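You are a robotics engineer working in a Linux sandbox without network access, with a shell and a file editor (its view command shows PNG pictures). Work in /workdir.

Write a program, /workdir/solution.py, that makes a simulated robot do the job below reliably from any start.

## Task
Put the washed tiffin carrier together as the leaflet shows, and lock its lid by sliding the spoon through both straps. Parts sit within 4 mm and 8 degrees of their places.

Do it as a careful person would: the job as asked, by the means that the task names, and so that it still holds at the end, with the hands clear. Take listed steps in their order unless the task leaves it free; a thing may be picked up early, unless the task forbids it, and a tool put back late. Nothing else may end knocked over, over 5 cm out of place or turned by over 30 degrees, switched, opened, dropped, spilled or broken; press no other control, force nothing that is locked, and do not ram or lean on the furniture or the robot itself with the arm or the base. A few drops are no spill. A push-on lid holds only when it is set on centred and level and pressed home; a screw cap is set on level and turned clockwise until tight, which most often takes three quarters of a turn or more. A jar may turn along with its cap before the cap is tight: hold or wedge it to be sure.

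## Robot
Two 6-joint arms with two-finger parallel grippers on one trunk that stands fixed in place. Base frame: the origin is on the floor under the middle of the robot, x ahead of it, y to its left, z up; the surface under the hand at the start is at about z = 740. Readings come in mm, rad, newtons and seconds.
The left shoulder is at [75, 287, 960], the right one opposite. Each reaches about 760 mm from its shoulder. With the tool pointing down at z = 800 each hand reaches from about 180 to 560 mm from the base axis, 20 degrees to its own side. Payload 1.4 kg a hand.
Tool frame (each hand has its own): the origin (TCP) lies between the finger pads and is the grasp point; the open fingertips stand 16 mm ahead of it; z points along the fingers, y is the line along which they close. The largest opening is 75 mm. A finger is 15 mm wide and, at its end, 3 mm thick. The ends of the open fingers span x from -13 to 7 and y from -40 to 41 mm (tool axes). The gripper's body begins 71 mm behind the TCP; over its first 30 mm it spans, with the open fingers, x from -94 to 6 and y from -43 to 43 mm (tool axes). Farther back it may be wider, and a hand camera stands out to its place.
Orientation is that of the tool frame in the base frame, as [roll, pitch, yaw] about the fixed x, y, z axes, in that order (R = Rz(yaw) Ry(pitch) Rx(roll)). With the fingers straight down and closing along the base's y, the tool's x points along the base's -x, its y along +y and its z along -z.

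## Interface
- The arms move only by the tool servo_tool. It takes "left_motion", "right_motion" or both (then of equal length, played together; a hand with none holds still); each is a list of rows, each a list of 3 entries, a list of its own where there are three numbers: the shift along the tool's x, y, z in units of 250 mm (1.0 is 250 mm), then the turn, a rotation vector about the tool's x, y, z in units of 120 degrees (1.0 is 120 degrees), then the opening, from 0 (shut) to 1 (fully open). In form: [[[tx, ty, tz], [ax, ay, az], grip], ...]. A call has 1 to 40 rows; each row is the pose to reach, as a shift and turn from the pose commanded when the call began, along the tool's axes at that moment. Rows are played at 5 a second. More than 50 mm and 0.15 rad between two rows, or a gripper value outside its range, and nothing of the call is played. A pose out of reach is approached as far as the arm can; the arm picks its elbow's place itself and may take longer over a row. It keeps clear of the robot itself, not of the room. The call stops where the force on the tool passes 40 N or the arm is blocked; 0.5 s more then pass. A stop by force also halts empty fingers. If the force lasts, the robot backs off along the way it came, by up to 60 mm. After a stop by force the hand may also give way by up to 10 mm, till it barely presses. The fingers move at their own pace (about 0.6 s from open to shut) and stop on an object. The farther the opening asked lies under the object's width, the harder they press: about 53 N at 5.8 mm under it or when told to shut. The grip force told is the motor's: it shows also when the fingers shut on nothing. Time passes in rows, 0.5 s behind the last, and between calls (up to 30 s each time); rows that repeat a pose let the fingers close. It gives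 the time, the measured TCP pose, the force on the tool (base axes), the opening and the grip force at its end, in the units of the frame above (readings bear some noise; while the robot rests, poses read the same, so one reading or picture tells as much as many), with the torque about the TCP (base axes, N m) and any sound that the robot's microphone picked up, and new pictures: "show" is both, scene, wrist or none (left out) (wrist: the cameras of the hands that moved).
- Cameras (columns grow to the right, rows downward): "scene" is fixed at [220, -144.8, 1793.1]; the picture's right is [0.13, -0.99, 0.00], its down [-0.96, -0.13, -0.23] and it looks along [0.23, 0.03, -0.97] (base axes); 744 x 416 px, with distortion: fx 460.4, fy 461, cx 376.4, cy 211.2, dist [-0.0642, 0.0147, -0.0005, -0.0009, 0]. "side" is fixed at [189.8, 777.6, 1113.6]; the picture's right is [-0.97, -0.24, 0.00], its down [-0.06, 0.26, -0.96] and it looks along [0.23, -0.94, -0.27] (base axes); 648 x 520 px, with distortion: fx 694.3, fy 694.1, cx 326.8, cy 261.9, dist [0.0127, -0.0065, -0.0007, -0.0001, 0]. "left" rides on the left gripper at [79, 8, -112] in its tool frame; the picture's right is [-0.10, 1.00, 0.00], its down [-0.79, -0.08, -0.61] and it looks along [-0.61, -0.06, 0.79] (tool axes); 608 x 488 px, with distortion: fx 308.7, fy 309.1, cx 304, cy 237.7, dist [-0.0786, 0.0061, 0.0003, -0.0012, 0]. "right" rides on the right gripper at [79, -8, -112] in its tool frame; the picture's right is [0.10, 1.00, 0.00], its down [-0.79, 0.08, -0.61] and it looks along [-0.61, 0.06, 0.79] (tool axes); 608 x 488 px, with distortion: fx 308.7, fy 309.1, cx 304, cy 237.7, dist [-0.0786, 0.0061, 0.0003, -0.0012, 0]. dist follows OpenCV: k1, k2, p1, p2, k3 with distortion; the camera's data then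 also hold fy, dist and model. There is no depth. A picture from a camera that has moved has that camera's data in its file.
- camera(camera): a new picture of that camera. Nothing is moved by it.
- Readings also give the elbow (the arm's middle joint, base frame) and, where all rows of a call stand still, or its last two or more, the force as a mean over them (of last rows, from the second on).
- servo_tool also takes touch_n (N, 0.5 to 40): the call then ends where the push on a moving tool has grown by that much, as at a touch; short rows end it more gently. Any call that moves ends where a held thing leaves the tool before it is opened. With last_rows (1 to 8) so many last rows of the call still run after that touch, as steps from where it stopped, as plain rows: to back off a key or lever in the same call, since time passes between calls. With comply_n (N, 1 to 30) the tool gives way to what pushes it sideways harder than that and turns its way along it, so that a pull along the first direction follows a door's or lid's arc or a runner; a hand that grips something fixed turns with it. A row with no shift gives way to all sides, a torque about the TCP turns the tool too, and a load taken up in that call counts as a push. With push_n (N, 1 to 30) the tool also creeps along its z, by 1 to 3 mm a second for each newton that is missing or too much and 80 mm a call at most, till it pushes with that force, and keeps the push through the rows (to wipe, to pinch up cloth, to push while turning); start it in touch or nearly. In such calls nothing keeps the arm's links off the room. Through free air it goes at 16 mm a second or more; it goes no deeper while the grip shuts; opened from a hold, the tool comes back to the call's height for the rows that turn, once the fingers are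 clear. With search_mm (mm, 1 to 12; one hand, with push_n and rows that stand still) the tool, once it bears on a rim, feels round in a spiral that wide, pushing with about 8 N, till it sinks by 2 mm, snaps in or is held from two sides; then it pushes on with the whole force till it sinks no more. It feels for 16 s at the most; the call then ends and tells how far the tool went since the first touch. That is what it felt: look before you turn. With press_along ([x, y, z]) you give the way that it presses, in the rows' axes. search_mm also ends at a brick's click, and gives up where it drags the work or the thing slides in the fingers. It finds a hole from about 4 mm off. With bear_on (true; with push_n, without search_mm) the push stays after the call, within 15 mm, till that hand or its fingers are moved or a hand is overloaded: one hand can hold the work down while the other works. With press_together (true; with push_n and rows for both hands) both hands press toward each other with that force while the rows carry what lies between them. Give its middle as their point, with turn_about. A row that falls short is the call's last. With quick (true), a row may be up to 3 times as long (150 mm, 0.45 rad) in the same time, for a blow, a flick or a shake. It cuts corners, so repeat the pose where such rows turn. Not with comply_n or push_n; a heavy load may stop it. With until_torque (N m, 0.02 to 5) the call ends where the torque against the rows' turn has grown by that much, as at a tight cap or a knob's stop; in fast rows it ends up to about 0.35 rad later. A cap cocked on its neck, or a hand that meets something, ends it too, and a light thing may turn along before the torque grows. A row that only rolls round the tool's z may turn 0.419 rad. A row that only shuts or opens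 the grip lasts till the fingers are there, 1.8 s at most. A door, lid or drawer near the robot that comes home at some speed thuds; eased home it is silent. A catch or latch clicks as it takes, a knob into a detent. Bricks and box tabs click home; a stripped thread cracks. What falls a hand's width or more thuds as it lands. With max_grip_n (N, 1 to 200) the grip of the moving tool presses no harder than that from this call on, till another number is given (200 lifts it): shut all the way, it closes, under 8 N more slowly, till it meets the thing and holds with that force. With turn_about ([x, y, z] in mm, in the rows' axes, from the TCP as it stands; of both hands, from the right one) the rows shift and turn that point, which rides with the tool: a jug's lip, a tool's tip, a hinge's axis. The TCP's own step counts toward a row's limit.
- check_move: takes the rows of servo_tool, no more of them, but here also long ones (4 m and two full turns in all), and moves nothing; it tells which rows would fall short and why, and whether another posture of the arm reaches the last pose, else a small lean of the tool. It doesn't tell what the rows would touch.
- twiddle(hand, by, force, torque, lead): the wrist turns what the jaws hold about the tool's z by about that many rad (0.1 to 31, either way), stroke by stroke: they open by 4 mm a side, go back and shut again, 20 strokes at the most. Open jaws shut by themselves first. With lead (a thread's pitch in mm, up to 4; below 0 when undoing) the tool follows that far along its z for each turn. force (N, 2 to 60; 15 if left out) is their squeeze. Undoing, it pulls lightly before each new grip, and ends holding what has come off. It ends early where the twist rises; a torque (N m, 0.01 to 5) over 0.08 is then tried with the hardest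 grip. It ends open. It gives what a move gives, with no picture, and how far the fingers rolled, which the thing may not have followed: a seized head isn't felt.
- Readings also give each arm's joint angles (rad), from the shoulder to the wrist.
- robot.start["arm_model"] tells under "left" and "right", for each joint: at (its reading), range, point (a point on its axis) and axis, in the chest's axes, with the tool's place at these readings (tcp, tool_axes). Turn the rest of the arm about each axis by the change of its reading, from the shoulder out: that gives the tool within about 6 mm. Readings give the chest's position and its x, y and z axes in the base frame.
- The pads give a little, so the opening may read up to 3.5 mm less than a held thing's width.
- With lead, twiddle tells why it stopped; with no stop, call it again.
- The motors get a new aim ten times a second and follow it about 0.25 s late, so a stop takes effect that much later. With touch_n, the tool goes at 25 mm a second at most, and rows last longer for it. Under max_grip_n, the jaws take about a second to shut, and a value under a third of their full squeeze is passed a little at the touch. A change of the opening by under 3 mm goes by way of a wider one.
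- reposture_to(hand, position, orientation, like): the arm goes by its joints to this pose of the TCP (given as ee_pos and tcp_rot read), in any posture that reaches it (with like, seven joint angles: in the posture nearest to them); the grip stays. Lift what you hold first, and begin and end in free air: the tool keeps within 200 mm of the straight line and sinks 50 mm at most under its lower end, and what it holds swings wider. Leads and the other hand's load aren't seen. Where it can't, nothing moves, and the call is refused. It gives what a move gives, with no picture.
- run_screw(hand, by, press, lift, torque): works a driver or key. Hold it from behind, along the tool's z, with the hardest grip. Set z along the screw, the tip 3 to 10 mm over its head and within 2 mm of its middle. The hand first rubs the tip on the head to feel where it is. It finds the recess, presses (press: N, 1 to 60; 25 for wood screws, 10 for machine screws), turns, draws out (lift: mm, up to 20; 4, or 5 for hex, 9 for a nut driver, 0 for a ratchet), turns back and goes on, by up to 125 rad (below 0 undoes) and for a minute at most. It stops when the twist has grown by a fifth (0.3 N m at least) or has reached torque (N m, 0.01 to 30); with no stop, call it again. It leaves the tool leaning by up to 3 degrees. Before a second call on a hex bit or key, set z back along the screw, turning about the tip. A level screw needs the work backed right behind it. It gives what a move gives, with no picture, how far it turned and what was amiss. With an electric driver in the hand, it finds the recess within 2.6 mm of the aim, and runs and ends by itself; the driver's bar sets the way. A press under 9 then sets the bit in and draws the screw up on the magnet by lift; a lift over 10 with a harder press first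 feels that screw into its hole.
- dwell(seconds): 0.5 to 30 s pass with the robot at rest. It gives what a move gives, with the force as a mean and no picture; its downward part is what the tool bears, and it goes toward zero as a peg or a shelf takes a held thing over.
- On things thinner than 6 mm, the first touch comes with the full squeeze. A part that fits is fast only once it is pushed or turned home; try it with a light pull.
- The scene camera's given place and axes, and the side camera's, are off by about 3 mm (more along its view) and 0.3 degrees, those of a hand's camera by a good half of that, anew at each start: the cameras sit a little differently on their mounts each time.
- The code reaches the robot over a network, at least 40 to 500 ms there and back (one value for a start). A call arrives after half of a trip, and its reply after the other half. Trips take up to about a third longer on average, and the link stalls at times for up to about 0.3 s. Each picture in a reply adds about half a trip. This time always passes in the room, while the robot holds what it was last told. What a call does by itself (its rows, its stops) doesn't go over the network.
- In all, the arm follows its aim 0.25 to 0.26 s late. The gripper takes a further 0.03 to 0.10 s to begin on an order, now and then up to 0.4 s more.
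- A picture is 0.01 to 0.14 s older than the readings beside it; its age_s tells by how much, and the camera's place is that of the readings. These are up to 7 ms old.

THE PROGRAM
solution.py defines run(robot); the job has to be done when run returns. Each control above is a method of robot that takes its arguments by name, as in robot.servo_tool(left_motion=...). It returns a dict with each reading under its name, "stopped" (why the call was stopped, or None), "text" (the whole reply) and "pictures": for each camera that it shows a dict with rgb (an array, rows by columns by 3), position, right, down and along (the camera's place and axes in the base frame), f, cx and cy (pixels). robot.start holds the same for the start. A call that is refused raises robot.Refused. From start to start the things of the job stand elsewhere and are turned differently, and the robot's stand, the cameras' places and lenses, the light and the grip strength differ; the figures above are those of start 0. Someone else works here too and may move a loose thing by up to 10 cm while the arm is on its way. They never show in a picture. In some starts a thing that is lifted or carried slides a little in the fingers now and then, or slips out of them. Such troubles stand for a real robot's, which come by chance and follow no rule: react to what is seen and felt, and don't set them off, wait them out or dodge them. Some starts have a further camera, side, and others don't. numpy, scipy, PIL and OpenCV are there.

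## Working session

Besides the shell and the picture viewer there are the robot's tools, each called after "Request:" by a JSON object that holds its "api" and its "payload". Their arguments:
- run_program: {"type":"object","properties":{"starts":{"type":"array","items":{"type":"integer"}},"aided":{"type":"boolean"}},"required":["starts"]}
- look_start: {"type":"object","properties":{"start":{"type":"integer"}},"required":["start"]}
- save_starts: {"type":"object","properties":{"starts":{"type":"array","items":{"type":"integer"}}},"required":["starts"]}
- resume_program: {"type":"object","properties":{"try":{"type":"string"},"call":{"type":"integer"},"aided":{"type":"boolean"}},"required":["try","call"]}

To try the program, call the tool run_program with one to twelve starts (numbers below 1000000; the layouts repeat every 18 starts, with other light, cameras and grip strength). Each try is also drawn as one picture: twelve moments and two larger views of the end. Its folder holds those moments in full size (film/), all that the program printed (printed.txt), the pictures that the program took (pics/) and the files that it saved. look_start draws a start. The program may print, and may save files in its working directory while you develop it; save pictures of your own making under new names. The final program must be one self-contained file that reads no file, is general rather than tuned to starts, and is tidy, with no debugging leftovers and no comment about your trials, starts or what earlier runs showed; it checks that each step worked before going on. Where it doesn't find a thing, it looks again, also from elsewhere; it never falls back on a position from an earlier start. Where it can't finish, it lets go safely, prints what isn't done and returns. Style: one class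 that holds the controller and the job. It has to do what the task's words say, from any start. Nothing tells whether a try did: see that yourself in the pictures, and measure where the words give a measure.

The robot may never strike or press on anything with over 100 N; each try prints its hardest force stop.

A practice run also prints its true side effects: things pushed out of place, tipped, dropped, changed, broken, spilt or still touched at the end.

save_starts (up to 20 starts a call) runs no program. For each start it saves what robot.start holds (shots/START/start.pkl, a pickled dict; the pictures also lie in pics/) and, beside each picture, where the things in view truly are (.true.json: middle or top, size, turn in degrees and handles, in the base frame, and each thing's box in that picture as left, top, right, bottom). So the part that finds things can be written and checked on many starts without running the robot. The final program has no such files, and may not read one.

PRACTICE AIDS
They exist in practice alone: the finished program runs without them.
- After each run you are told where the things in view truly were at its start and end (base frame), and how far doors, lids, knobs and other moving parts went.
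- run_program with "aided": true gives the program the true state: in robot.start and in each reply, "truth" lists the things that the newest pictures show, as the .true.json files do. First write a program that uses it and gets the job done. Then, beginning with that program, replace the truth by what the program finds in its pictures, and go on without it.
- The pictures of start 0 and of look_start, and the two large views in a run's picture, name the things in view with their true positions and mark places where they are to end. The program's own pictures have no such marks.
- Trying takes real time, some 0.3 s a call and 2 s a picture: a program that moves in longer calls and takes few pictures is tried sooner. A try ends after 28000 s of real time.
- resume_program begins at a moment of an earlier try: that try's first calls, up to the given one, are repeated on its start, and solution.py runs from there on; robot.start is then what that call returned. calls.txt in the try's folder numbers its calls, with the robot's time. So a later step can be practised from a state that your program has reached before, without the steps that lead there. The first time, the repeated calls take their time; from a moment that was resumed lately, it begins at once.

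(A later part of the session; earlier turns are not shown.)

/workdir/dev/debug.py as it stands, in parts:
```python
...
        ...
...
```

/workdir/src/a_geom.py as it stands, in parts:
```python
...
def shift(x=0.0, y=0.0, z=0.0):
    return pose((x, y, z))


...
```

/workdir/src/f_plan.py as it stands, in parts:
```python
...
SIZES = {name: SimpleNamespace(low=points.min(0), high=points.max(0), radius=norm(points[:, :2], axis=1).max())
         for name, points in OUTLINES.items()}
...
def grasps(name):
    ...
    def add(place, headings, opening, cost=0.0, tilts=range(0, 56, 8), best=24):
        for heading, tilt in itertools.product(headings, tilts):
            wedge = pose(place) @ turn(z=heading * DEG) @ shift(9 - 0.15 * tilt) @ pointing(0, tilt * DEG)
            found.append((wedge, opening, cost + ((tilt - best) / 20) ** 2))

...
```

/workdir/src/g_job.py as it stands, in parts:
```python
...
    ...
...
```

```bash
# Standard deviations of a pose (mm, rad): of a part just found, just pushed, just grasped, and sliding in the fingers.
FOUND = (6, 6, 0.3, 0.003, 0.003, 0.1)
PUSHED = (3, 3, 0.05, 0.001, 0.001, 0.04)
GRASPED = (2, 2.5, 2, 0.06, 0.06, 0.08)
SLID = (1.5, 0.4, 1.5, 0.015, 0.04, 0.015)

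# How nearly a pose has to be met (mm, rad): by the fingers on a part, by a part, by ears on the straps, by the spoon's tip.
FOR_FINGERS = np.array([1.5, 1.0, 1.5, 0.02, 0.03, 0.03])
FOR_PART = np.array([0.8, 0.8, 2.0, 0.025, 0.025, 0.03])
FOR_EARS = np.array([0.5, 1.2, 2.0, 0.03, 0.02, 0.02])
FOR_TIP = np.array([2.5, 1.0, 0.5, 0.06, 0.01, 0.012])


class TiffinPacker:
    """Keeps a belief of where arms, cameras and parts truly are, moves by it, and puts the carrier together.

    A step that does not work out raises RuntimeError; the part is then looked for and tried again.
    """

    def __init__(self, robot):
        self.robot, self.reading = robot, robot.start
        self.joints = {hand: inverse(hand, self.read_tool(hand)) for hand in HANDS}
        self.commands = dict(self.joints)
        self.leads = {hand: np.array([DEAD_BAND, DEAD_BAND]) + GEAR_PLAY for hand in HANDS}
        self.openings = {hand: self.reading[hand + "_grip_width"] for hand in HANDS}
        self.jolted = set()

        pictures = robot.start["pictures"]
        self.poses = {hand + " camera": inv(self.read_tool(hand)) @ camera_pose(pictures[hand]) for hand in HANDS}
        self.poses["scene camera"] = camera_pose(pictures["scene"])
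        self.parents = {"left camera": "left", "right camera": "right", "scene camera": None}
        doubts = {"left": ARM_DOUBT, "right": ARM_DOUBT, "scene camera": [3, 3, 5, 0.006, 0.006, 0.006],
                  **{name: np.zeros(6) for name in ("left camera", "right camera", *SHAPES)}}
        ends = np.cumsum([len(doubt) for doubt in doubts.values()])
        self.slots = {name: slice(end - len(doubt), end) for (name, doubt), end in zip(doubts.items(), ends)}
        self.errors = np.zeros(ends[-1])
        self.doubt = np.diag(np.concatenate(list(doubts.values())) ** 2)
        self.table = self.bare = self.clutter = None
        self.done = []

    # ------------------------------------------------------------ the belief

    def read_tool(self, hand):
        return pose(self.reading[hand + "_ee_pos"], Rotation.from_euler("xyz", self.reading[hand + "_tcp_rot"]).as_matrix())

    def locate(self, name, errors):
        """The pose of a hand, camera or part in the base frame, and its twist for each of the errors."""
        if name is None:
            return np.eye(4), np.zeros((6, len(errors)))
        slot = self.slots[name]
        parent, motion = self.locate(self.parents.get(name), errors)
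        if name in HANDS:
            motion[:, slot] = error_twists(name, self.joints[name])
            return true_tool(name, self.joints[name], errors[slot]), motion
        where = parent @ self.poses[name] @ nudge(errors[slot])
        motion[:, slot] = twists(where)
        return where, motion

    def where(self, name):
        return self.locate(name, self.errors)[0]

    def in_frame(self, name):
        return inv(self.where("frame")) @ self.where(name)

    def known(self):
        return [name for name in SHAPES if name in self.poses]

    def with_contents(self, name):
        return [name, *(other for other in self.known() if self.parents[other] == name)]

    def load(self, hand):
        return next((name for name in self.known() if self.parents[name] == hand), None)

    def transform(self, slot, rows):
        """Replaces some errors by the given linear blend of all errors."""
        self.errors[slot] = rows @ self.errors
        self.doubt[slot] = rows @ self.doubt
        self.doubt[:, slot] = self.doubt @ rows.T

    def loosen(self, name, spread, pivot=None):
        """Allows for a part having moved, by a spread that is given in the axes of the pivot."""
        effect = inv(twists(self.where(name))) @ twists(self.where(pivot or name)) * spread
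        self.doubt[self.slots[name], self.slots[name]] += effect @ effect.T

    def assume(self, name, where, spread, parent=None):
        self.poses[name], self.parents[name] = where, parent
        self.transform(self.slots[name], np.zeros((6, len(self.errors))))
        self.loosen(name, spread)

    def attach(self, name, parent, spin=0.0):
        """From now on a part moves with a hand, with the frame or with nothing; spin renames its axes."""
        (where, motion), (base, base_motion) = self.locate(name, self.errors), self.locate(parent, self.errors)
        where = where @ turn(z=spin)
        self.transform(self.slots[name], inv(twists(where)) @ (motion - base_motion))
        self.errors[self.slots[name]] = 0
        self.poses[name], self.parents[name] = inv(base) @ where, parent

    def snapshot(self):
        return dict(self.poses), dict(self.parents), self.errors.copy(), self.doubt.copy()

    def restore(self, snapshot):
        self.poses, self.parents, self.errors, self.doubt = (item.copy() for item in snapshot)

    # ------------------------------------------------------------ seeing

    def picture(self, camera):
        return self.robot.camera(camera=camera)["pictures"][camera]

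    def expect(self, camera, picture, errors):
        """The edges that a picture should show, and by how many pixels each of the errors moves them."""
        eye, eye_motion = self.locate(camera + " camera", errors)
        places, motions = zip(*(self.locate(name, errors) for name in self.known()))
        screens = [screen for hand in HANDS for screen in
                   hand_screens(inv(eye) @ self.locate(hand, errors)[0], self.reading[hand + "_grip_width"])]
        edges = visible_edges(picture, [(SHAPES[name], inv(eye) @ place) for name, place in zip(self.known(), places)], screens)
        pull = edges.pull @ eye[:3, :3].T
        wrench = np.c_[pull, np.cross(carry(eye, edges.middle), pull)]
        return edges, np.einsum("ni,nij->nj", wrench, (np.array(motions) - eye_motion)[edges.owner])

    def fit(self, camera, picture, wanted=()):
        """Corrects the belief by a picture and names the parts that it confirms; none, unless all wanted ones are."""
        names = self.known()
        values, vectors = np.linalg.eigh(self.doubt)
        root, z = vectors * np.sqrt(np.maximum(values, 0)), np.zeros(len(values))
        spread = None
        for share in (1.0, 0.6, 0.0, 0.0):
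            edges, design = self.expect(camera, picture, self.errors + root @ z)
            if len(design) < 12:
                return []
            design = design @ root
            own = edges.owner == np.arange(len(names))[:, None]
            spread = spread or max(np.percentile(norm(design[rows], axis=1), 85) for rows in own if rows.any())
            wide = np.clip(spread * share, 1.5, 18)
            offsets, merits = edge_candidates(picture, edges, int(2.7 * wide))
            weights = 0.5 * np.minimum(1, norm(edges.along, axis=1) / 8)
            weights *= np.minimum(1, 50 / (own @ weights + 1e-9))[edges.owner]
            some = slice(None, None, len(design) // 400 + 1 if share else 1)
            z, trust = match_edges(design[some], offsets[some], merits[some], weights[some], z,
                                   int(25 * wide) if share else 1, np.geomspace(0.8 + 0.4 * wide, 1.2 if share else 0.8, 3))
        seen = np.array([confirmed(trust[rows], edges.radius[rows]) for rows in own])
        if not seen.any() or not all(seen[names.index(name)] for name in wanted):
            return []
        some = seen[edges.owner]
        z, trust = match_edges(design[some], offsets[some], merits[some], weights[some], z, 1, [0.8])
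        stiffness = (design[some].T * trust * weights[some]) @ design[some] / 0.8 ** 2 + np.eye(len(z))
        self.errors, self.doubt = self.errors + root @ z, root @ inv(stiffness) @ root.T
        for name in names:
            self.attach(name, self.parents[name])
            self.loosen(name, (0.1, 0.1, 0.03, 3e-4, 3e-4, 1e-3))
        return [name for name, ok in zip(names, seen) if ok]

    def look(self, camera, *wanted, picture=None):
        """Tells whether the wanted parts are seen about where they should be, allowing for more if need be."""
        picture, before = picture or self.picture(camera), self.snapshot()
        for _ in range(3):
            if self.fit(camera, picture, wanted):
                return True
            for name in wanted:
                if self.parents[name] in HANDS:
                    self.loosen(name, 4 * np.array(SLID), self.parents[name])
                else:
                    self.loosen(name, (6, 6, 2, 0.04, 0.04, 0.15))
        self.restore(before)
        return False

    def search(self, camera, picture, names):
        """Looks all over a picture for parts that stand on the table; gives the names of those it finds."""
        eye = self.where(camera + " camera")
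        maps = paint_maps(picture, eye)
        top = next((name for name in reversed(self.done) if name in EAR_UNDERSIDE), "frame")
        places = GRID[self.table]
        guesses = [(score, name, where) for name in names for score, where in
                   (spot(picture, eye, maps, top, places + (0, 0, SEATS.get(top, 0))) if name == "frame" else
                    spot(picture, eye, maps, name, places))]
        taken = [name for name in (self.fit(camera, picture) if self.known() else []) if name not in names and not self.parents[name]]
        for _, name, where in sorted(guesses, key=lambda guess: -guess[0]):
            if name in taken or any(norm((where - self.where(other))[:2, 3]) < 40 for other in taken):
                continue
            before = self.snapshot()
            self.assume(name, where, FOUND)
            if name == "frame" and "frame" in before[0] and where[:2, 0] @ before[0]["frame"][:2, 0] < 0:
                self.attach(name, None, np.pi)
            if self.fit(camera, picture, [top if name == "frame" else name]):
                taken.append(name)
            else:
                self.restore(before)
        return [name for name in names if name in taken]

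    def view_from_above(self, hand, heading):
        self.travel(hand, inverse(hand, pose(ROOT[hand]) @ turn(z=heading) @ shift(330, 0, 40) @ pointing(0, 0.12)))
        return self.picture(hand)

    def find(self, names):
        """Finds parts with the scene camera, and what that does not show with the hands' cameras."""
        self.park(*HANDS)
        picture = self.picture("scene")
        if self.table is None:
            eye = self.where("scene camera")
            self.table = table_cells(picture, eye, paint_maps(picture, eye))[1]
        missing = set(names) - set(self.search("scene", picture, names))
        for heading, hand in itertools.product((0.6, 0.0, -0.4), HANDS):
            if missing:
                view = self.view_from_above(hand, heading if hand == "right" else -heading)
                self.fit(hand, view)
                missing -= set(self.search(hand, view, sorted(missing)))
                self.park(hand)
        if missing:
            raise RuntimeError("cannot find: " + ", ".join(sorted(missing)))
        return picture

    def survey(self):
        """Finds the parts, the bare table and the things to keep off, and lets each arm learn its errors."""
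        picture = self.find(list(SHAPES))
        eye = self.where("scene camera")
        self.bare = table_cells(picture, eye, paint_maps(picture, eye))[0]
        rest = carry(self.where("spoon"), SPOON_REST)
        for points in [rest, *(self.points_of(name) for name in SHAPES)]:
            hidden = eye[:3, 3] + (points - eye[:3, 3]) * (TABLE - eye[2, 3]) / (points[:, 2:] - eye[2, 3])
            self.bare |= ndimage.binary_dilation(footprint(hidden), iterations=2) & self.table
        self.clutter = np.r_[clutter(self.bare), rest]
        self.bare &= ~footprint(rest)
        for hand, heading in zip(HANDS, (-0.6, 0.6)):
            self.fit(hand, self.view_from_above(hand, heading))

    # ------------------------------------------------------------ moving

    def send(self, hand, commands):
        """Plays commanded postures as rows, and notes where the joints have got to."""
        way = [self.commands[hand]]
        for command in commands:
            move = inv(forward(hand, way[-1])) @ forward(hand, command)
            way += list(np.linspace(way[-1], command, int(max(norm(move[:3, 3]) / 46, norm(rotvec(move)) / 0.14)) + 2)[1:])
        for first in range(1, len(way), 40):
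            moves = inv(forward(hand, way[first - 1])) @ forward(hand, way[first:first + 40])
            grip = min(1.0, self.openings[hand] / FULL_OPENING)
            rows = [[(move[:3, 3] / 250).tolist(), (rotvec(move) / (120 * DEG)).tolist(), grip] for move in moves]
            self.reading = self.robot.servo_tool(**{hand + "_motion": rows})
            self.commands[hand] = way[first + len(rows) - 1]
            if self.reading["stopped"]:
                break
        read = inverse(hand, self.read_tool(hand))
        kept = np.exp(-abs(read - self.joints[hand]).max() / 0.5)
        wander = self.slots[hand].start + np.arange(18, 24)
        self.transform(wander, kept * np.eye(len(self.errors))[wander])
        self.doubt[wander, wander] += (1 - kept ** 2) * WANDER ** 2
        behind = self.joints[hand]
        for command in way:
            behind = np.clip(behind, command - DEAD_BAND - 0.012, command + DEAD_BAND + 0.012)
        self.joints[hand] = np.clip(behind, read - GEAR_PLAY, read + GEAR_PLAY)
        if self.reading["stopped"]:
            self.commands[hand] = read
            self.jolted.add(hand)
            raise RuntimeError(f"the {hand} hand was stopped: {self.reading['stopped']}")

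    def follow(self, hand, way, learn=True):
        """Moves through postures, leading each joint by as much as its friction holds it back."""
        commands, last, sense = [self.commands[hand]], self.joints[hand], np.zeros(6)
        for joints in way:
            moving = abs(joints - last) > np.where(np.sign(joints - last) == sense, 0, 0.0008)
            sense, last = np.where(moving, np.sign(joints - last), sense), np.where(moving, joints, last)
            lead = np.where(sense > 0, self.leads[hand][1], -self.leads[hand][0])
            commands.append(np.where(moving, joints + lead, commands[-1]))
        self.send(hand, commands[1:] + commands[-1:] * 4)
        if learn:
            short = np.clip((way[-1] - self.joints[hand]) * sense, -0.005, 0.005)
            leads = self.leads[hand] + 0.5 * short * np.array([sense < 0, sense > 0])
            self.leads[hand] = np.clip(leads, DEAD_BAND - 0.02, DEAD_BAND + 0.02)

    def grip(self, hand, opening):
        self.openings[hand] = opening
        self.send(hand, [self.commands[hand]] * 4)

    def joints_for(self, hand, tool):
        return true_inverse(hand, tool, self.errors[self.slots[hand]])

    def glide(self, hand, tool, step=20, learn=True):
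        """Moves the tool to a pose in a straight line."""
        start = self.where(hand)
        move = inv(start) @ tool
        way = self.joints_for(hand, np.array([start @ nudge(part * np.r_[move[:3, 3], rotvec(move)])
                                              for part in np.linspace(0, 1, 7)[1:]]))
        if leeway(way).min() < -0.03:
            raise RuntimeError(f"the {hand} hand does not reach")
        self.follow(hand, paced(hand, [self.joints[hand], *way], step), learn)

    def settle(self, hand, tool, spot_on, tolerance, tries=6):
        """Trims the tool's pose till it is met at a given spot, moving as few joints as will do, for they move in jerks."""
        scale = inv(twists(spot_on)) / tolerance[:, None]
        for _ in range(tries):
            miss = inv(spot_on) @ tool @ inv(self.where(hand)) @ spot_on
            miss = np.r_[miss[:3, 3], rotvec(miss)] / tolerance
            if abs(miss).max() < 1:
                break
            _, points, axes = linkage(hand, self.joints[hand])
            self.follow(hand, [self.joints[hand] + trim(scale @ np.c_[np.cross(points, axes), axes].T, miss)])

    def points_of(self, name):
        return carry(self.where(name), OUTLINES[name])

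    def obstacles(self, *apart_from):
        ignored = [other for name in apart_from if name for other in self.with_contents(name)]
        points = [self.points_of(name) for name in self.known() if name not in ignored]
        return np.concatenate([TRUNK, *points] + [self.clutter] * (self.clutter is not None))

    def travel(self, hand, joints, alone=True):
        """Goes to a posture by the lowest way that keeps the hand and its load off everything else."""
        other, name = HANDS[hand == "left"], self.load(hand)
        if alone:
            self.park(other)
        load = name and (name, self.poses[name])
        obstacles = np.r_[self.obstacles(name), carry(self.where(other), HAND_BULK)]
        ways = []
        for level in range(800, 1050, 30):
            postures = raised(hand, self.joints[hand], level) + raised(hand, joints, level)[::-1]
            way = np.r_[[postures[0]], paced(hand, postures, 20)]
            tools = true_tool(hand, way, self.errors[self.slots[hand]])
            gaps = np.array([room(tool, q[5], self.openings[hand], obstacles, load) for tool, q in zip(tools, way)])
            steps = np.arange(len(way))
            wanted = np.minimum(22, np.minimum(gaps[0] + 3 * steps, gaps[-1] + 3 * steps[::-1]) - 2)
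            ways.append(((np.maximum(wanted - gaps, 0) ** 2).sum() + level / 10, level, postures))
            if (gaps >= wanted).all():
                break
        self.follow(hand, paced(hand, min(ways)[2], 25 if name else 36))

    def park(self, *hands):
        for hand in hands:
            if abs(self.joints[hand] - PARKED).max() > 0.1:
                self.travel(hand, PARKED, alone=False)

    def come_over(self, hand, tool, rise):
        """Travels to above a pose of the tool, or as near to that as the arm reaches."""
        joints = np.clip(self.joints_for(hand, tool), JOINT_LOW, JOINT_HIGH)
        self.travel(hand, raised(hand, joints, forward(hand, joints)[2, 3] + rise)[-1])

    def rise(self, hand, by):
        level = forward(hand, self.joints[hand])[2, 3] + max(by, 5)
        self.follow(hand, paced(hand, raised(hand, self.joints[hand], level), 18))

    # ------------------------------------------------------------ planning

    def seats(self, name):
        """The poses in the frame that a part may be brought to, and how high over them it has to come in."""
        seat = self.where("frame") @ shift(z=SEATS[name])
        if name == "spoon":
            return [(seat, seat @ shift(SPOON_START, 0, 20), 0)]
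        turned = [seat @ turn(z=spin) for spin in np.linspace(0, 2 * np.pi, min(FOLDS[name], 24), endpoint=False)]
        return [(goal, shift(z=STRAP_TOP + 12 - SEATS[name]) @ goal, 0) for goal in turned]

    def plan(self, name, source, goals):
        """The best (cost, hand, hold, opening, goal) that takes a part from a pose to one of some goals, or None."""
        holder = self.parents[name] if self.parents[name] in HANDS and source is None else None
        options = grasps(name)
        if holder:
            options = SimpleNamespace(holds=inv(self.poses[name])[None], openings=[self.clear_opening], costs=np.zeros(1))
        ends, entries, costs = map(np.array, zip(*goals))
        obstacles, ranked = self.obstacles(name), []
        for hand in [holder] if holder else HANDS:
            total = costs[:, None] + options.costs + np.maximum(*(
                strain(self.joints_for(hand, poses[:, None] @ options.holds)) for poses in (ends, entries)))
            if not holder:
                total += np.maximum(*(strain(self.joints_for(hand, shift(z=z) @ source @ options.holds)) for z in (0, 35)))
            ranked += [(total[g, k], hand, g, k) for g, k in np.argwhere(np.isfinite(total))]

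        def squeeze(hand, k, start, end):
            tools = np.linspace(start, end, int(norm(end - start) / 25) + 2) @ options.holds[k]
            gap = min(room(tool, q[5], options.openings[k], obstacles) for tool, q in zip(tools, self.joints_for(hand, tools)))
            return (max(14 - gap, 0) / 6) ** 2 + 50 * (gap < 1.5)

        best, at_source = (45, None), {}
        for cost, hand, g, k in sorted(ranked)[:1500]:
            if not holder and cost < best[0]:
                if (hand, k) not in at_source:
                    at_source[hand, k] = squeeze(hand, k, source, shift(z=35) @ source)
                cost += at_source[hand, k]
            if cost < best[0] - 0.2:
                cost += squeeze(hand, k, ends[g], entries[g])
                best = min(best, (cost, hand, options.holds[k], options.openings[k], ends[g]), key=lambda plan: plan[0])
        return best if best[1] else None

    def elbow_room(self, *apart_from):
        """For each cell, the distance to the nearest thing or to the table's edge."""
        free = self.bare.copy()
        for name in self.known():
            if name not in apart_from and self.parents[name] is None:
                free &= ~footprint(self.points_of(name))
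        return ndimage.distance_transform_edt(free, CELL)

    def spare_places(self, name, keep_clear=None):
        """Goals on the bare table for a part: roomy ones, near to the part and handy for an arm."""
        spare = self.elbow_room(name) - min(SIZES[name].radius, 64)
        if keep_clear is not None:
            spare = np.minimum(spare, norm(GRID[..., :2] - keep_clear, axis=2) - 78 - SIZES[name].radius)
        reach = np.min([norm(GRID - ROOT[hand], axis=2) for hand in HANDS], 0)
        cost = ((np.maximum(20 - spare, 0) / 10) ** 2 + np.where(spare < 3, np.inf, 0) + ((reach - 420) / 110) ** 4
                + norm(GRID - self.where(name)[:3, 3], axis=2) / 400)
        goals = []
        while cost.min() < 10 and len(goals) < 72:
            place = GRID.reshape(-1, 3)[cost.argmin()]
            for yaw in range(0, 360, 30):
                goal = upright(*place[:2], yaw * DEG, TABLE - SIZES[name].low[2])
                goals.append((goal, shift(z=40) @ goal, cost.min()))
            cost[norm(GRID - place, axis=2) < 70] = np.inf
        if not goals:
            raise RuntimeError(f"no room to set the {name} down")
        return goals

    # ------------------------------------------------------------ handling

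    def pick(self, name, goals):
        """Takes a part up so that it can go to one of the goals, or else to a place where it can be taken anew."""
        looked = None
        for _ in range(5):
            source = self.where(name)
            plan = self.plan(name, source, goals) or self.plan(name, source, self.stopovers(name, goals))
            if not plan:
                raise RuntimeError(f"no way to take the {name}")
            _, hand, hold, self.clear_opening, _ = plan
            self.openings[hand] = max(self.clear_opening, 50)
            self.come_over(hand, source @ hold, 70)
            picture = self.picture(hand)
            if not self.look(hand, name, picture=picture) and not self.search(hand, picture, [name]):
                self.find([name])
            elif norm((self.where(name) @ hold - source @ hold)[:3, 3]) < 12:
                break
        else:
            raise RuntimeError(f"the {name} does not stay where it is seen")
        self.openings[hand] = self.clear_opening
        self.glide(hand, shift(z=50 if name == "frame" else 30) @ self.where(name) @ hold)
        self.loosen(name, (1, 1, 0, 0, 0, 0.01))
        if not self.look(hand, name):
            raise RuntimeError(f"the {name} has gone")
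        tool = self.where(name) @ hold
        self.glide(hand, tool, 12)
        self.settle(hand, tool, tool, FOR_FINGERS, 3)
        if norm((self.where(hand) - tool)[:3, 3]) > 6:
            raise RuntimeError(f"the fingers do not get round the {name}")
        self.grip(hand, 0)
        lift = STRAP_TOP + 12 - self.in_frame(name)[2, 3] if self.parents[name] == "frame" else 35
        self.attach(name, hand)
        self.loosen(name, GRASPED, hand)
        self.rise(hand, lift)
        self.check_hold(hand, name)

    def stopovers(self, name, goals):
        places = [place for place in self.spare_places(name)[:36] if self.plan(name, place[0], goals)]
        if not places:
            raise RuntimeError(f"no way to bring the {name} to its place")
        return places

    def check_hold(self, hand, name, *others):
        self.loosen(name, SLID, hand)
        if not self.look(hand, name, *others):
            raise RuntimeError(f"lost sight of the {' or the '.join((name, *others))}")

    def put(self, hand, name, goal, tolerance=None, spot_on=np.eye(4), step=14):
        """Moves a held part to a pose in a straight line, and trims it there if a tolerance is given."""
        tool = goal @ inv(self.poses[name])
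        self.glide(hand, tool, step, learn=tolerance is not None)
        if tolerance is not None:
            self.settle(hand, tool, goal @ spot_on, tolerance)

    def set_down(self, name, goals):
        """Stands a held part on the table."""
        plan = self.plan(name, None, goals) or self.plan(name, None, self.spare_places(name))
        if not plan:
            raise RuntimeError(f"no way to set the {name} down")
        _, hand, hold, _, goal = plan
        self.come_over(hand, goal @ hold, 60)
        self.check_hold(hand, name)
        self.put(hand, name, shift(z=5) @ goal, 2 * FOR_PART)
        self.put(hand, name, shift(z=-2) @ goal)
        self.grip(hand, self.clear_opening)
        where = self.where(name)
        self.assume(name, upright(*where[:2, 3], yaw_of(where), goal[2, 3]), FOUND)
        self.rise(hand, 70)
        if not self.look(hand, name):
            raise RuntimeError(f"the {name} does not stand where it was put")

    def seat(self, name, x=0.0, y=0.0, z=0.0):
        return self.where("frame") @ shift(x, y, SEATS[name] + z)

    def height(self, name):
        return self.in_frame(name)[2, 3] - SEATS[name]

    def thread(self, hand, name):
        """Brings both ears of a held tin or lid down over the straps."""
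        ears, touch = shift(z=EAR_UNDERSIDE[name]), STRAP_TOP - EAR_UNDERSIDE[name] - SEATS[name]
        for aside in (0, 0, 1.2, -1.2):
            self.put(hand, name, self.seat(name, z=touch + 6), 2 * FOR_EARS, ears)
            self.check_hold(hand, name, "frame")
            self.put(hand, name, self.seat(name, aside, z=touch + 3), FOR_EARS, ears)
            self.put(hand, name, self.seat(name, aside, z=touch - 7))
            self.loosen("frame", PUSHED)
            self.check_hold(hand, name, "frame")
            if self.height(name) + STRAP_OUTSIDE * abs(self.in_frame(name)[2, 0]) < touch - 2:
                return
        raise RuntimeError(f"the ears of the {name} do not go over the straps")

    def lower(self, hand, name):
        """Lowers a held part between the straps till it sits."""
        self.come_over(hand, self.seat(name) @ inv(self.poses[name]), STRAP_TOP + 20 - SEATS[name])
        self.check_hold(hand, name, "frame")
        self.put(hand, name, self.seat(name, z=STRAP_TOP + 8 - SEATS[name]), 3 * FOR_PART)
        if name in EAR_UNDERSIDE:
            self.thread(hand, name)
        for height in (45, 8):
            if self.height(name) > height + 10:
                self.put(hand, name, self.seat(name, z=height + 4), 2 * FOR_PART)
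                self.loosen("frame", PUSHED)
                self.check_hold(hand, name, "frame")
                self.put(hand, name, self.seat(name, z=height), FOR_PART)
        for x, y in ((0, 0), (0, 2.5), (0, -2.5), (2, 0), (-2, 0)):
            self.put(hand, name, self.seat(name, x, y, -3))
            if self.height(name) < 1.8:
                break

    def slide(self, hand, name):
        """Slides the held spoon through the near strap, under the handle and through the far strap."""
        tip = shift(-SPOON_TIP)
        self.come_over(hand, self.seat(name, SPOON_START) @ inv(self.poses[name]), 20)
        self.check_hold(hand, name, "lid")
        for strap_face in (STRAP_OUTSIDE, -STRAP_INSIDE):
            touch = strap_face + SPOON_TIP
            for lift in SLOT_PLAY + np.array([0, 0, 1.2, -1.2]):
                self.put(hand, name, self.seat(name, touch + 12, z=lift), 2 * FOR_TIP, tip, 8)
                self.loosen("frame", PUSHED)
                self.check_hold(hand, name, "lid")
                self.put(hand, name, self.seat(name, touch + 5, z=lift), FOR_TIP, tip)
                self.put(hand, name, self.seat(name, touch - 9, z=lift))
                self.loosen("frame", PUSHED)
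                self.check_hold(hand, name, "lid")
                if self.in_frame(name)[0, 3] < touch - 4:
                    break
            else:
                raise RuntimeError("the spoon does not go into the slot")
        self.put(hand, name, self.seat(name, z=0.5), FOR_PART)

    def sits(self, name):
        where = self.in_frame(name)
        return (norm(where[:2, 3]) < 3.5 and abs(self.height(name)) < 2.2 and lean_of(where) < (6 if name == "spoon" else 2) * DEG
                and abs(wrap(yaw_of(where), 2 * np.pi / FOLDS[name])) < 6 * DEG)

    def install(self, name):
        """Takes a part from wherever it is to its place in the frame, and sees that it sits."""
        if self.parents[name] not in HANDS:
            self.pick(name, self.seats(name))
        plan = self.plan(name, None, self.seats(name))
        if not plan:
            self.set_down(name, self.stopovers(name, self.seats(name)))
            return False
        _, hand, _, _, goal = plan
        self.attach(name, hand, yaw_of(self.where("frame")) - yaw_of(goal))
        (self.slide if name == "spoon" else self.lower)(hand, name)
        self.grip(hand, self.clear_opening)
        self.attach(name, "frame")
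        self.loosen(name, (1.5, 1.5, 2, 0.03, 0.03, 0.03))
        self.loosen("frame", PUSHED)
        self.rise(hand, max(60, TABLE + STRAP_TOP + 25 - self.where(hand)[2, 3]))
        if not self.look(hand, name):
            raise RuntimeError(f"the {name} is not seen in the frame")
        return self.sits(name)

    def move_to(self, name, goals):
        if self.parents[name] not in HANDS:
            self.pick(name, goals)
        self.set_down(name, goals)

    def station_frame(self):
        """Stands the frame where both arms reach over it, with its straps in line with the spoon's way."""
        movable = [name for name in ORDER[:-1] if self.parents[name] is None]
        in_way = {name: ndimage.distance_transform_edt(~footprint(self.points_of(name)), CELL) < 78 for name in movable}
        cost = ((norm(GRID[..., :2] - STATION, axis=2) / 45) ** 2 + 1.5 * sum(in_way.values())
                + 100 * (self.elbow_room("frame", *movable) < 72))
        cell = np.unravel_index(cost.argmin(), cost.shape)
        station = GRID[cell][:2]
        bowl_side = np.pi / 2 * np.sign(self.where("spoon")[1, 0])
        for name in movable:
            if in_way[name][cell]:
                self.move_to(name, self.spare_places(name, station))
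        goals = [(upright(*station, side + off * DEG), upright(*station, side + off * DEG, TABLE + 40), (off / 15) ** 2)
                 for side in (bowl_side, -bowl_side) for off in range(-30, 31, 10)]
        self.move_to("frame", goals)
        where = self.where("frame")
        if not self.done and np.cos(yaw_of(where) - bowl_side) < 0:
            self.attach("frame", None, np.pi)
        return norm(where[:2, 3] - station) < 15 and abs(wrap(yaw_of(where) - bowl_side, np.pi)) < 36 * DEG

    def recover(self):
        """After a mishap: lifts the hands clear and finds out where everything is."""
        raise RuntimeError("no recovery yet")

    def insist(self, step, *arguments):
        for _ in range(3):
            try:
                if step(*arguments):
                    return
            except RuntimeError as trouble:
                print(trouble)
                self.recover()
        raise RuntimeError("too many tries")

    def run(self):
        try:
            self.survey()
            self.insist(self.station_frame)
            for name in ORDER:
                self.insist(self.install, name)
                self.done.append(name)
        except RuntimeError as trouble:
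            print(f"Stopped: {trouble}. Not done: {', '.join(name for name in ORDER if name not in self.done)}.")


def run(robot):
    TiffinPacker(robot).run()
EOF
cat >> src/e2_bent.py <<'EOF'
def trim(effects, miss):
    """The turn of the joints that best makes up for a miss, given that each joint that moves adds a jerk of its own."""
    jerks = np.array([0.002, 0.002, 0.002, 0.001, 0.001, 0.001])
    best = (np.inf, None)
    for used in list(itertools.product((0, 1), repeat=6))[1:]:
        turns = np.linalg.lstsq(effects * used, miss, rcond=None)[0]
        scatter = jerks * used * (1 + (abs(turns) < 2 * jerks))
        cost = ((miss - effects @ turns) ** 2).sum() + ((effects * scatter) ** 2).sum()
        best = min(best, (cost, turns), key=lambda option: option[0])
    return best[1]


EOF
cat >> src/d1_vision.py <<'EOF'
def confirmed(trust, radius):
    """Whether enough of a part's edges were met, and also of those that stick out and so tell its yaw."""
    outer = trust[radius > 57]
    return len(trust) >= 10 and trust.mean() > 0.42 and (len(outer) < 8 or outer.mean() > 0.3)


EOF
cat > dev/debug.py <<'EOF'


# ======== development logging
import pickle as _pk, time as _tm, traceback as _tb
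_TN={'tiffin frame':'frame','green tin':'green','yellow tin':'yellow','red tin':'red','rice rack':'rack','divider':'divider','sauce cup':'cup','tiffin lid':'lid','long spoon':'spoon'}
_G=SimpleNamespace(f=None,depth=0,pics=[],conf=[],truth={},calls=0,sends=[])
def _say(*a):
    if _G.f is None: _G.f=open('log.txt','w')
    print(' '*_G.depth+' '.join(str(x) for x in a),file=_G.f,flush=True)
def _f(v,d=1): return '['+' '.join('%.*f'%(d,x) for x in np.ravel(v))+']'
def _p(T): return _f(T[:3,3])+_f(rotvec(T)/DEG)
def _arg(a):
    if isinstance(a,(str,int,float)): return a if not isinstance(a,float) else round(a,1)
    if isinstance(a,np.ndarray) and a.shape==(4,4): return _f(a[:3,3],0)
    if isinstance(a,list) and a and isinstance(a[0],str): return ','.join(a)
    return ''
def _wrap(n):
    f=getattr(TiffinPacker,n)
    def g(self,*a,**k):
        _say('>',n,*[_arg(x) for x in a],'c%d t%.0f'%(_G.calls,self.reading['t'])); _G.depth+=1
        try: return f(self,*a,**k)
        except RuntimeError as e:
            if not hasattr(e,'said'): e.said=1; _say('!!',e)
            raise
        finally: _G.depth-=1
    setattr(TiffinPacker,n,g)
for _n in 'survey find search pick set_down thread lower slide install station_frame recover stopovers'.split():
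    if hasattr(TiffinPacker,_n): _wrap(_n)
_conf=confirmed
def confirmed(trust,*a):
    r=_conf(trust,*a); o=trust[a[0]>57]; _G.conf.append((len(trust),trust.mean() if len(trust) else 0,o.mean() if len(o) else 0,r)); return r
def _tp(t):
    n=_TN[t['name']]; T=upright(t['centre'][0],t['centre'][1],t['yaw']*DEG,t['centre'][2]-(SIZES[n].high[2]+SIZES[n].low[2])/2)
    return T@shift(-11.7 if n=='divider' else -21 if n=='spoon' else 0)
_B=TiffinPacker
class TiffinPacker(_B):
    def picture(self,c):
        r=self.robot.camera(camera=c); _G.calls+=1; p=r['pictures'][c]; p['n']=len(_G.pics)
        _G.truth={_TN[t['name']]:t for t in r.get('truth') or [] if t['name'] in _TN}
        st={k:v for k,v in self.__dict__.items() if k!='robot'}; st['reading']={k:v for k,v in self.reading.items() if k!='pictures'}
        _pk.dump((c,p,st,_G.truth),open('look%03d.pkl'%p['n'],'wb')); _G.pics.append(c)
        return p
    def fit(self,c,p,wanted=()):
        _G.conf=[]; r=_B.fit(self,c,p,wanted); names=self.known()
        s=' '.join('%s%s%d/%.0f/%.0f'%(n[:3],':' if ok else '?',k,100*m,100*o) for n,(k,m,o,ok) in zip(names,_G.conf[-len(names):]) if k>=10 and (n in wanted or not ok or not wanted))
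        _say('fit#%d'%p.get('n',-1),c,'OK' if r else 'FAIL',s)
        for n in wanted:
            if r and c!='scene' and self.parents[n] and (n!='lid' or 'lid' not in self.done):
                o=['  ',n]
                if self.parents[n] in HANDS: o+=['hold',_f(inv(self.poses[n])[:3,3]),'lean %.1f'%(lean_of(self.where(n))/DEG)]
                if n!='frame' and norm(self.in_frame(n)[:2,3])<(200 if n=='spoon' else 30):
                    o+=['rel',_p(shift(z=-SEATS[n])@self.in_frame(n)),'frame',_f(self.where('frame')[:3,3])]
                    if n in _G.truth and 'frame' in _G.truth:
                        T=shift(z=-SEATS[n])@inv(_tp(_G.truth['frame']))@_tp(_G.truth[n])
                        if np.cos(_G.truth['frame']['yaw']*DEG-yaw_of(self.where('frame')))<0: T=turn(z=np.pi)@T
                        o+=['TRUE',_f(T[:3,3]),'yaw %.0f'%(wrap(yaw_of(T),2*np.pi/FOLDS[n])/DEG)]
                if n in _G.truth: o+=['tilt',_G.truth[n].get('tilt')]
                _say(*o)
        return r
    def send(self,h,c):
        try: _B.send(self,h,c)
        finally:
            r=self.reading; _G.calls+=(len(c)+39)//40
            if r.get('sound') or r.get('sounds'): _say('SOUND',r.get('sound') or r.get('sounds'))
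    def follow(self,h,way,learn=True):
        q0=self.joints[h].copy(); c0=self.commands[h].copy(); _B.follow(self,h,way,learn)
        _G.sends.append((h,len(way),learn,self.load(h),q0,c0,np.array(way[-1]),self.commands[h].copy(),self.joints[h].copy()))
    def settle(self,h,tool,spot,tol,tries=6):
        def m(): T=inv(spot)@self.where(h)@inv(tool)@spot; return _p(T)
        a=m(); n=len(_G.sends); _B.settle(self,h,tool,spot,tol,tries); n=len(_G.sends)-n
        _say('settle',a,*(['x%d'%n,m()] if n else []))
    def put(self,h,name,goal,tolerance=None,*a,**k):
        _B.put(self,h,name,goal,tolerance,*a,**k)
        if tolerance is None: _say('put',_p(inv(goal)@self.where(name)),'F',self.reading[h+'_force'])
    def grip(self,h,o):
        _B.grip(self,h,o); _say('grip',h,o,'->',self.reading[h+'_grip_width'],self.reading[h+'_grasp_force'])
    def plan(self,name,source,goals):
        t=_tm.process_time(); r=_B.plan(self,name,source,goals)
        if _G.depth<4: _say('plan',name,r and ('%.1f'%r[0],r[1],_f(r[2][:3,3],0),'tilt %.0f'%(180-lean_of(r[2])/DEG),_f(r[4][:3,3],0)),'%.1fs'%(_tm.process_time()-t))
        return r
def run(robot):
    job=TiffinPacker(robot)
    try: job.run()
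    except Exception: _say(_tb.format_exc()); print(_tb.format_exc()[-500:])
    _say('END t',job.reading['t'],'cpu',round(_tm.process_time()),'pics',len(_G.pics),job.done); _pk.dump(_G.sends,open('sends.pkl','wb'))
EOF
cat > dev/build.py <<'EOF'
import glob,sys
s=''.join(open(f).read() for f in sorted(glob.glob('/workdir/src/*.py')))
if 'final' not in sys.argv: s+=open('/workdir/dev/debug.py').read()
open('/workdir/solution.py','w').write(s); compile(s,'solution.py','exec'); print(len(s.splitlines()),'lines')
EOF
python3 dev/build.py
cat > dev/off.py <<'EOF'
# kinematic dry run: ideal arm, no pictures after the survey
import sys,os,glob,pickle
os.environ['OPENBLAS_NUM_THREADS']='1'
os.makedirs('/tmp/off',exist_ok=True); os.chdir('/tmp/off')
exec(open('/workdir/solution.py').read())
class Fake:
    def __init__(s,st,pic): s.start=st; s.pic=pic
    def camera(s,camera): return dict(pictures={camera:dict(s.pic)})
class Dry(TiffinPacker):
    def send(s,h,c): pass
    def follow(s,h,way,learn=True):
        s.joints[h]=np.array(way[-1]); n=s.load(h)
        if s.clutter is not None and len(way)>8:
            T=true_tool(h,way,s.errors[s.slots[h]]); g=[room(t,q[5],s.openings[h],s.obstacles(n),n and (n,s.poses[n])) for t,q in zip(T,way)]
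            _say('follow',h,len(way),'gap %.0f %.0f %.0f'%(g[0],min(g),g[-1]),'top %.0f'%T[:,2,3].max(),'lean %.0f'%max(lean_of(t@s.poses[n])/DEG for t in T) if n else '')
    def fit(s,c,p,wanted=()): return TiffinPacker.fit(s,c,p,wanted) if c=='scene' else s.known()
    def settle(s,*a): pass
    def sits(s,n): return True
for a in sys.argv[1:]:
    if a.isdigit():
        st,log,_=pickle.load(open(f'/workdir/runs/005_start{a}/log.pkl','rb')); pic=log[0][2]['pictures']['scene']
    j=Dry(Fake(st,pic)); t=_tm.time(); j.run(); print(a,j.done,round(_tm.time()-t))
EOF
python3 dev/off.py 0; grep -v "put\|grip" /tmp/off/log.txt | cut -c1-170 | head -70
```

```text
1416 lines
> survey c0 t0
 > find frame,green,rack,yellow,divider,red,cup,lid,spoon c0 t0
  > search scene  frame,green,rack,yellow,divider,red,cup,lid,spoon c1 t0Traceback (most recent call last):
  File "/workdir/dev/off.py", line 22, in <module>
    j=Dry(Fake(st,pic)); t=_tm.time(); j.run(); print(a,j.done,round(_tm.time()-t))
                                       ~~~~~^^
  File "<string>", line 1321, in run
  File "<string>", line 1352, in g
  File "<string>", line 930, in survey
  File "<string>", line 1352, in g
  File "<string>", line 917, in find
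  File "<string>", line 1352, in g
  File "<string>", line 890, in search
  File "<string>", line 426, in spot
  File "<string>", line 426, in <genexpr>
  File "<string>", line 406, in glimpse
  File "<string>", line 235, in sample
cv2.error: OpenCV(4.12.0) /io/opencv/modules/imgproc/src/imgwarp.cpp:1713: error: (-215:Assertion failed) dst.cols < SHRT_MAX && dst.rows < SHRT_MAX && src.cols < SHRT_MAX && src.rows < SHRT_MAX in function 'remap'
```

```bash
cd /workdir && cat > dev/ed.py <<'EOF'
import glob
def rep(a,b,n=1):
    hits=[f for f in glob.glob('/workdir/src/*.py')+['/workdir/dev/debug.py'] if a in open(f).read()]
    assert len(hits)==1,(hits,a[:80]); s=open(hits[0]).read(); assert n==0 or s.count(a)==n,(s.count(a),a[:80])
    open(hits[0],'w').write(s.replace(a,b))
def redef(name,new):
    """replace a function or method by name"""
    import re
    for f in glob.glob('/workdir/src/*.py'):
        s=open(f).read(); m=re.search(r'^( *)def %s\(.*\n(?:(?:\1 .*)?\n)*'%name,s,re.M)
        if m:
            open(f,'w').write(s[:m.start()]+(new.strip('\n')+('\n\n' if m.group(1) and not s[m.end():].startswith('def ') else '\n\n\n') if new else '')+s[m.end():]); return
    assert 0,name
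EOF
python3 - <<'EOF'
exec(open('/workdir/dev/ed.py').read())
redef('sample','''
def sample(image, pixels):
    flat = pixels.reshape(-1, 2).astype(np.float32)
    sheet = np.pad(flat, ((0, 256 - len(flat) % 256), (0, 0))).reshape(-1, 256, 2)
    values = cv2.remap(image, sheet, None, cv2.INTER_LINEAR, borderMode=cv2.BORDER_REPLICATE)
    return values.reshape(sheet.size // 2, -1)[:len(flat)].reshape(pixels.shape[:-1] + image.shape[2:])
''')
EOF
wc -l src/*; python3 dev/build.py; python3 dev/off.py 0; grep -v "put\|grip" /tmp/off/log.txt | cut -c1-170 | head -70
```

```text
   75 src/a_geom.py
   53 src/b_mesh.py
   43 src/c1_shapes.py
   16 src/c2_hand.py
   18 src/c3_paint.py
  161 src/d1_vision.py
   84 src/d2_finder.py
   71 src/e2_bent.py
   68 src/e_arm.py
  122 src/f_plan.py
  621 src/g_job.py
 1332 total
1417 lines
0 ['green', 'rack', 'yellow', 'divider', 'red', 'cup', 'lid', 'spoon'] 10
> survey c0 t0
 > find frame,green,rack,yellow,divider,red,cup,lid,spoon c0 t0
  > search scene  frame,green,rack,yellow,divider,red,cup,lid,spoon c1 t0
   fit#0 scene OK lid:82/88/88
   fit#0 scene OK div:50/86/0
   fit#0 scene OK rac:55/88/0
   fit#0 scene OK red:123/82/88
   fit#0 scene OK cup:48/83/0
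   fit#0 scene OK fra:109/86/84
   fit#0 scene OK spo:59/86/86
   fit#0 scene OK gre:124/80/88
   fit#0 scene OK yel:140/81/88
 follow left 19 gap 98 98 99 top 1024 
 follow left 19 gap 99 97 97 top 1024 
 follow right 9 gap 76 76 99 top 1024 
> station_frame c3 t0
 > pick rack  c3 t0
  plan rack ('0.7', 'left', '[5 0 28]', 'tilt 24', '[376 228 735]') 0.2s
  follow right 9 gap 99 70 70 top 1024 
  follow left 26 gap 99 31 34 top 1021 
 > set_down rack  c6 t0
  plan rack ('0.7', 'left', '[5 -0 28]', 'tilt 24', '[376 228 735]') 0.0s
  follow left 18 gap 23 23 28 top 870 lean 1
 > pick frame  c8 t0
  plan frame ('0.0', 'right', '[64 -5 135]', 'tilt 24', '[424 -20 740]') 0.0s
  follow left 16 gap 52 50 97 top 1021 
  follow right 14 gap 80 35 36 top 1035 
 > set_down frame  c11 t0
  plan frame ('0.0', 'right', '[63 -5 135]', 'tilt 24', '[424 -20 740]') 0.0s
  follow right 19 gap 49 35 35 top 935 lean 6
> install green c13 t0
 > pick green  c13 t0
  plan green ('0.1', 'right', '[4 54 41]', 'tilt 24', '[424 -20 744]') 0.0s
  follow right 17 gap 31 30 40 top 943 
 plan green ('0.0', 'right', '[4 54 41]', 'tilt 24', '[424 -20 744]') 0.0s
 > lower right green c16 t0
  follow right 27 gap 33 20 20 top 977 lean 2
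  > thread right green c17 t0
 follow right 11 gap 7 7 70 top 926 
> install rack c22 t0
 > pick rack  c22 t0
  plan rack ('0.0', 'left', '[1 5 28]', 'tilt 24', '[424 -20 751]') 0.1s
  follow right 14 gap 67 65 73 top 1027 
  follow left 15 gap 96 54 54 top 1017 
 plan rack ('0.0', 'left', '[1 5 28]', 'tilt 24', '[424 -20 751]') 0.0s
 > lower left rack c25 t0
  follow left 28 gap 19 19 28 top 953 lean 4
  follow left 10 gap 15 12 13 top 932 lean 0
 follow left 11 gap 10 10 42 top 926 
> install yellow c29 t0
 > pick yellow  c29 t0
  plan yellow ('0.1', 'left', '[4 54 41]', 'tilt 24', '[424 -20 786]') 0.0s
  follow left 11 gap 39 37 54 top 950 
 plan yellow ('0.0', 'left', '[4 54 41]', 'tilt 24', '[424 -20 786]') 0.0s
 > lower left yellow c32 t0
  follow left 21 gap 46 20 20 top 980 lean 1
  > thread left yellow c33 t0
> install divider c38 t0
 > pick divider  c38 t0
  plan divider ('1.0', 'left', '[20 0 26]', 'tilt 24', '[424 -20 792]') 0.2s
  follow left 9 gap 54 22 40 top 928 
 plan divider ('1.0', 'left', '[20 0 26]', 'tilt 24', '[424 -20 792]') 0.0s
 > lower left divider c41 t0
  follow left 19 gap 40 24 24 top 954 lean 1
 follow left 9 gap 4 4 44 top 926 
> install red c45 t0
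 > pick red  c45 t0
  plan red ('0.0', 'left', '[-5 54 41]', 'tilt 24', '[424 -20 827]') 0.0s
  follow left 13 gap 28 22 54 top 926 
 plan red ('0.0', 'left', '[-5 54 41]', 'tilt 24', '[424 -20 827]') 0.0s
```

```bash
cd /workdir && python3 - <<'EOF'
exec(open('/workdir/dev/ed.py').read())
rep("shift(9 - 0.15 * tilt)","shift(0.15 * tilt - 9)")
rep("TABLE - SIZES[name].low[2])","TABLE - min(SIZES[name].low[2], 0))")
EOF
python3 dev/build.py; python3 dev/off.py 4 12 16 0; grep  "plan\|!!" /tmp/off/log.txt | grep "^  plan" | cut -c1-170 | awk '{print $2,$3,$4,$9,$10,$11}' | tr '\n' ';' | tr -d "',("
```

```text
1417 lines
4 ['green', 'rack', 'yellow', 'divider', 'red', 'cup', 'lid', 'spoon'] 9
12 ['green', 'rack', 'yellow', 'divider', 'red', 'cup', 'lid', 'spoon'] 11
16 ['green', 'rack', 'yellow', 'divider', 'red', 'cup', 'lid', 'spoon'] 15
0 ['green', 'rack', 'yellow', 'divider', 'red', 'cup', 'lid', 'spoon'] 9
frame 0.2 left 32 [460 0;frame 0.0 left 32 [460 0;green 0.3 right 24 [460 0;rack 0.0 left 24 [460 0;yellow 0.0 left 24 [460 0;divider 1.2 left 24 [460 0;red 0.3 right 16 [460 0;cup 0.7 right 24 [460 0;lid 0.0 right 24 [460 0;spoon 0.1 right 30 [460 0;rack 1.4 left 24 [420 264;rack 1.4 left 24 [420 264;frame 0.0 right 24 [424 -20;frame 0.0 right 24 [424 -20;green 0.3 right 24 [424 -20;rack 0.2 left 16 [424 -20;yellow 0.0 left 24 [424 -20;divider 1.2 right 24 [424 -20;red 0.0 left 24 [424 -20;cup 0.7 right 24 [424 -20;lid 0.0 right 24 [424 -20;spoon 0.0 right 30 [424 -20;rack 0.6 left 24 [428 124;rack 0.6 left 24 [428 124;frame 0.2 left 32 [424 -20;frame 0.0 left 32 [424 -20;green 0.3 right 24 [424 -20;rack 0.1 right 24 [424 -20;yellow 0.0 left 24 [424 -20;divider 1.2 left 16 [424 -20;red 0.0 left 24 [424 -20;cup 0.7 right 24 [424 -20;lid 0.0 right 24 [424 -20;spoon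 0.0 right 30 [424 -20;rack 0.7 left 24 [376 228;rack 0.7 left 24 [376 228;frame 0.0 right 24 [424 -20;frame 0.0 right 24 [424 -20;green 0.2 right 24 [424 -20;rack 0.2 left 16 [424 -20;yellow 0.0 left 24 [424 -20;divider 1.2 left 24 [424 -20;red 0.0 left 24 [424 -20;cup 0.7 right 24 [424 -20;lid 0.0 right 24 [424 -20;spoon 0.0 right 30 [424 -20;
```

Request:
{"api": "run_program", "payload": {"starts": [0], "aided": true}}

```text
start 0: the program ran to its end; ended at 111 s after 48 calls; force stops 0; side effects: none; picture: runs/006_start0/film.png
truly, at the start (base frame, mm): tiffin frame middle [544.0, -24.0, 820.0], turned 166.0 degrees; green tin middle [330.0, -329.0, 763.0], turned -8.0 degrees; yellow tin middle [508.0, 186.0, 763.0], turned 142.0 degrees; red tin middle [327.0, 101.0, 763.0], turned 86.0 degrees; rice rack middle [385.0, -51.0, 755.0], turned -166.0 degrees; divider middle [371.0, -184.0, 755.0], turned -19.0 degrees; sauce cup middle [512.0, -215.0, 754.0], turned 177.0 degrees; tiffin lid middle [532.0, -333.0, 762.0], turned 4.0 degrees; long spoon middle [277.0, -135.0, 757.0], turned -87.0 degrees; spoon rest middle [277.0, -132.0, 748.0], turned -87.0 degrees; thumb nut middle [306.0, 330.0, 748.0], turned -90.0 degrees; new washer middle [391.0, 325.0, 759.0], turned -90.0 degrees; knurled headgear middle [476.0, 315.0, 778.0], turned -90.0 degrees
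truly, at the end (base frame, mm): tiffin frame middle [421.0, -90.0, 820.0], turned 91.0 degrees; green tin middle [330.0, -329.0, 763.0], turned -8.0 degrees; yellow tin middle [508.0, 186.0, 763.0], turned 142.0 degrees; red tin middle [327.0, 101.0, 763.0], turned 86.0 degrees; rice rack middle [372.0, 230.0, 755.0], turned -168.0 degrees; divider middle [371.0, -184.0, 755.0], turned -19.0 degrees; sauce cup middle [512.0, -215.0, 754.0], turned 177.0 degrees; tiffin lid middle [532.0, -333.0, 762.0], turned 4.0 degrees; long spoon middle [277.0, -135.0, 757.0], turned -87.0 degrees; spoon rest middle [277.0, -132.0, 748.0], turned -87.0 degrees; knurled headgear middle [476.0, 315.0, 778.0], turned -90.0 degrees; new washer middle [391.0, 325.0, 759.0], turned -90.0 degrees; cross handle middle [311.0, 575.0, 746.0], turned -75.0 degrees; thumb nut middle [306.0, 330.0, 748.0], turned -90.0 degrees; tiffin leaflet middle [735.0, -100.0, 873.0], turned -90.0 degrees; bell cover middle [546.0, 400.0, 760.0], turned -90.0 degrees
the frame does not stand where it was put
Stopped: no recovery yet. Not done: green, rack, yellow, divider, red, cup, lid, spoon.
```

```bash
cd /workdir && tail -n +13 runs/006_start0/log.txt | cut -c1-190
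```

```text
 fit#1 left OK fra:125/79/76 gre:135/75/76 rac:62/86/0 yel:140/73/85 div:64/78/0 red:127/69/87 spo:61/54/37
 fit#2 right OK fra:111/86/85 rac:63/87/0 yel:49/80/84 div:64/84/0 red:128/74/86 cup:63/71/0 lid:88/84/85 spo:29/78/59
> station_frame c8 t29
 > pick rack  c8 t29
  plan rack ('0.7', 'left', '[-5 0 28]', 'tilt 24', '[376 228 740]') 0.2s
  fit#3 left OK rac:64/86/0
  fit#4 left OK rac:60/85/0
  settle [0.3 0.3 -0.0][-0.3 0.3 0.4]
  grip left 0 -> 12.7 52.5
  fit#5 left OK rac:38/85/0
     rack hold [-5.5 2.5 27.6] lean 1.2 tilt 1
 > set_down rack  c17 t49
  plan rack ('0.7', 'left', '[-5 3 28]', 'tilt 24', '[376 228 740]') 0.0s
  fit#6 left OK rac:37/85/0
     rack hold [-5.5 2.5 27.6] lean 0.7 tilt 1
  settle [-2.0 -0.4 -1.5][-0.2 0.6 0.3] x2 [0.6 -0.3 0.2][-0.2 -0.3 -0.1]
  put [-0.2 0.6 1.4][0.1 0.0 0.3] F [-0.7, 0.7, 4.1]
  grip left 34 -> 33.8 0.2
  fit#7 left OK rac:64/85/0
 > pick frame  c26 t67
  plan frame ('0.0', 'right', '[64 5 135]', 'tilt 24', '[424 -20 740]') 0.0s
  fit#8 right OK fra:117/84/83
  fit#9 right OK fra:132/83/81
  settle [-0.5 -0.9 0.8][-0.1 0.1 0.3]
  grip right 0 -> 2.6 53.1
  fit#10 right OK fra:110/83/82
     frame hold [63.4 4.6 134.4] lean 2.3 tilt 2
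 > set_down frame  c35 t86
  plan frame ('0.0', 'right', '[63 5 134]', 'tilt 24', '[424 -20 740]') 0.0s
  fit#11 right OK fra:111/75/71
     frame hold [63.4 4.8 134.7] lean 1.8 tilt 2
  settle [-2.8 10.0 -4.5][1.5 0.6 0.2] x6 [0.9 2.1 1.0][0.1 0.1 0.1]
  put [0.2 2.6 0.4][0.5 0.3 0.1] F [0.3, 2.3, 6.4]
  grip right 36 -> 35.6 0.1
  fit#12 right FAIL fra?129/9/8
  fit#12 right FAIL fra?130/8/8
  fit#12 right FAIL fra?108/12/12
  !! the frame does not stand where it was put
> recover c48 t110
 !! no recovery yet
END t 110.5 cpu 12 pics 13 []
```

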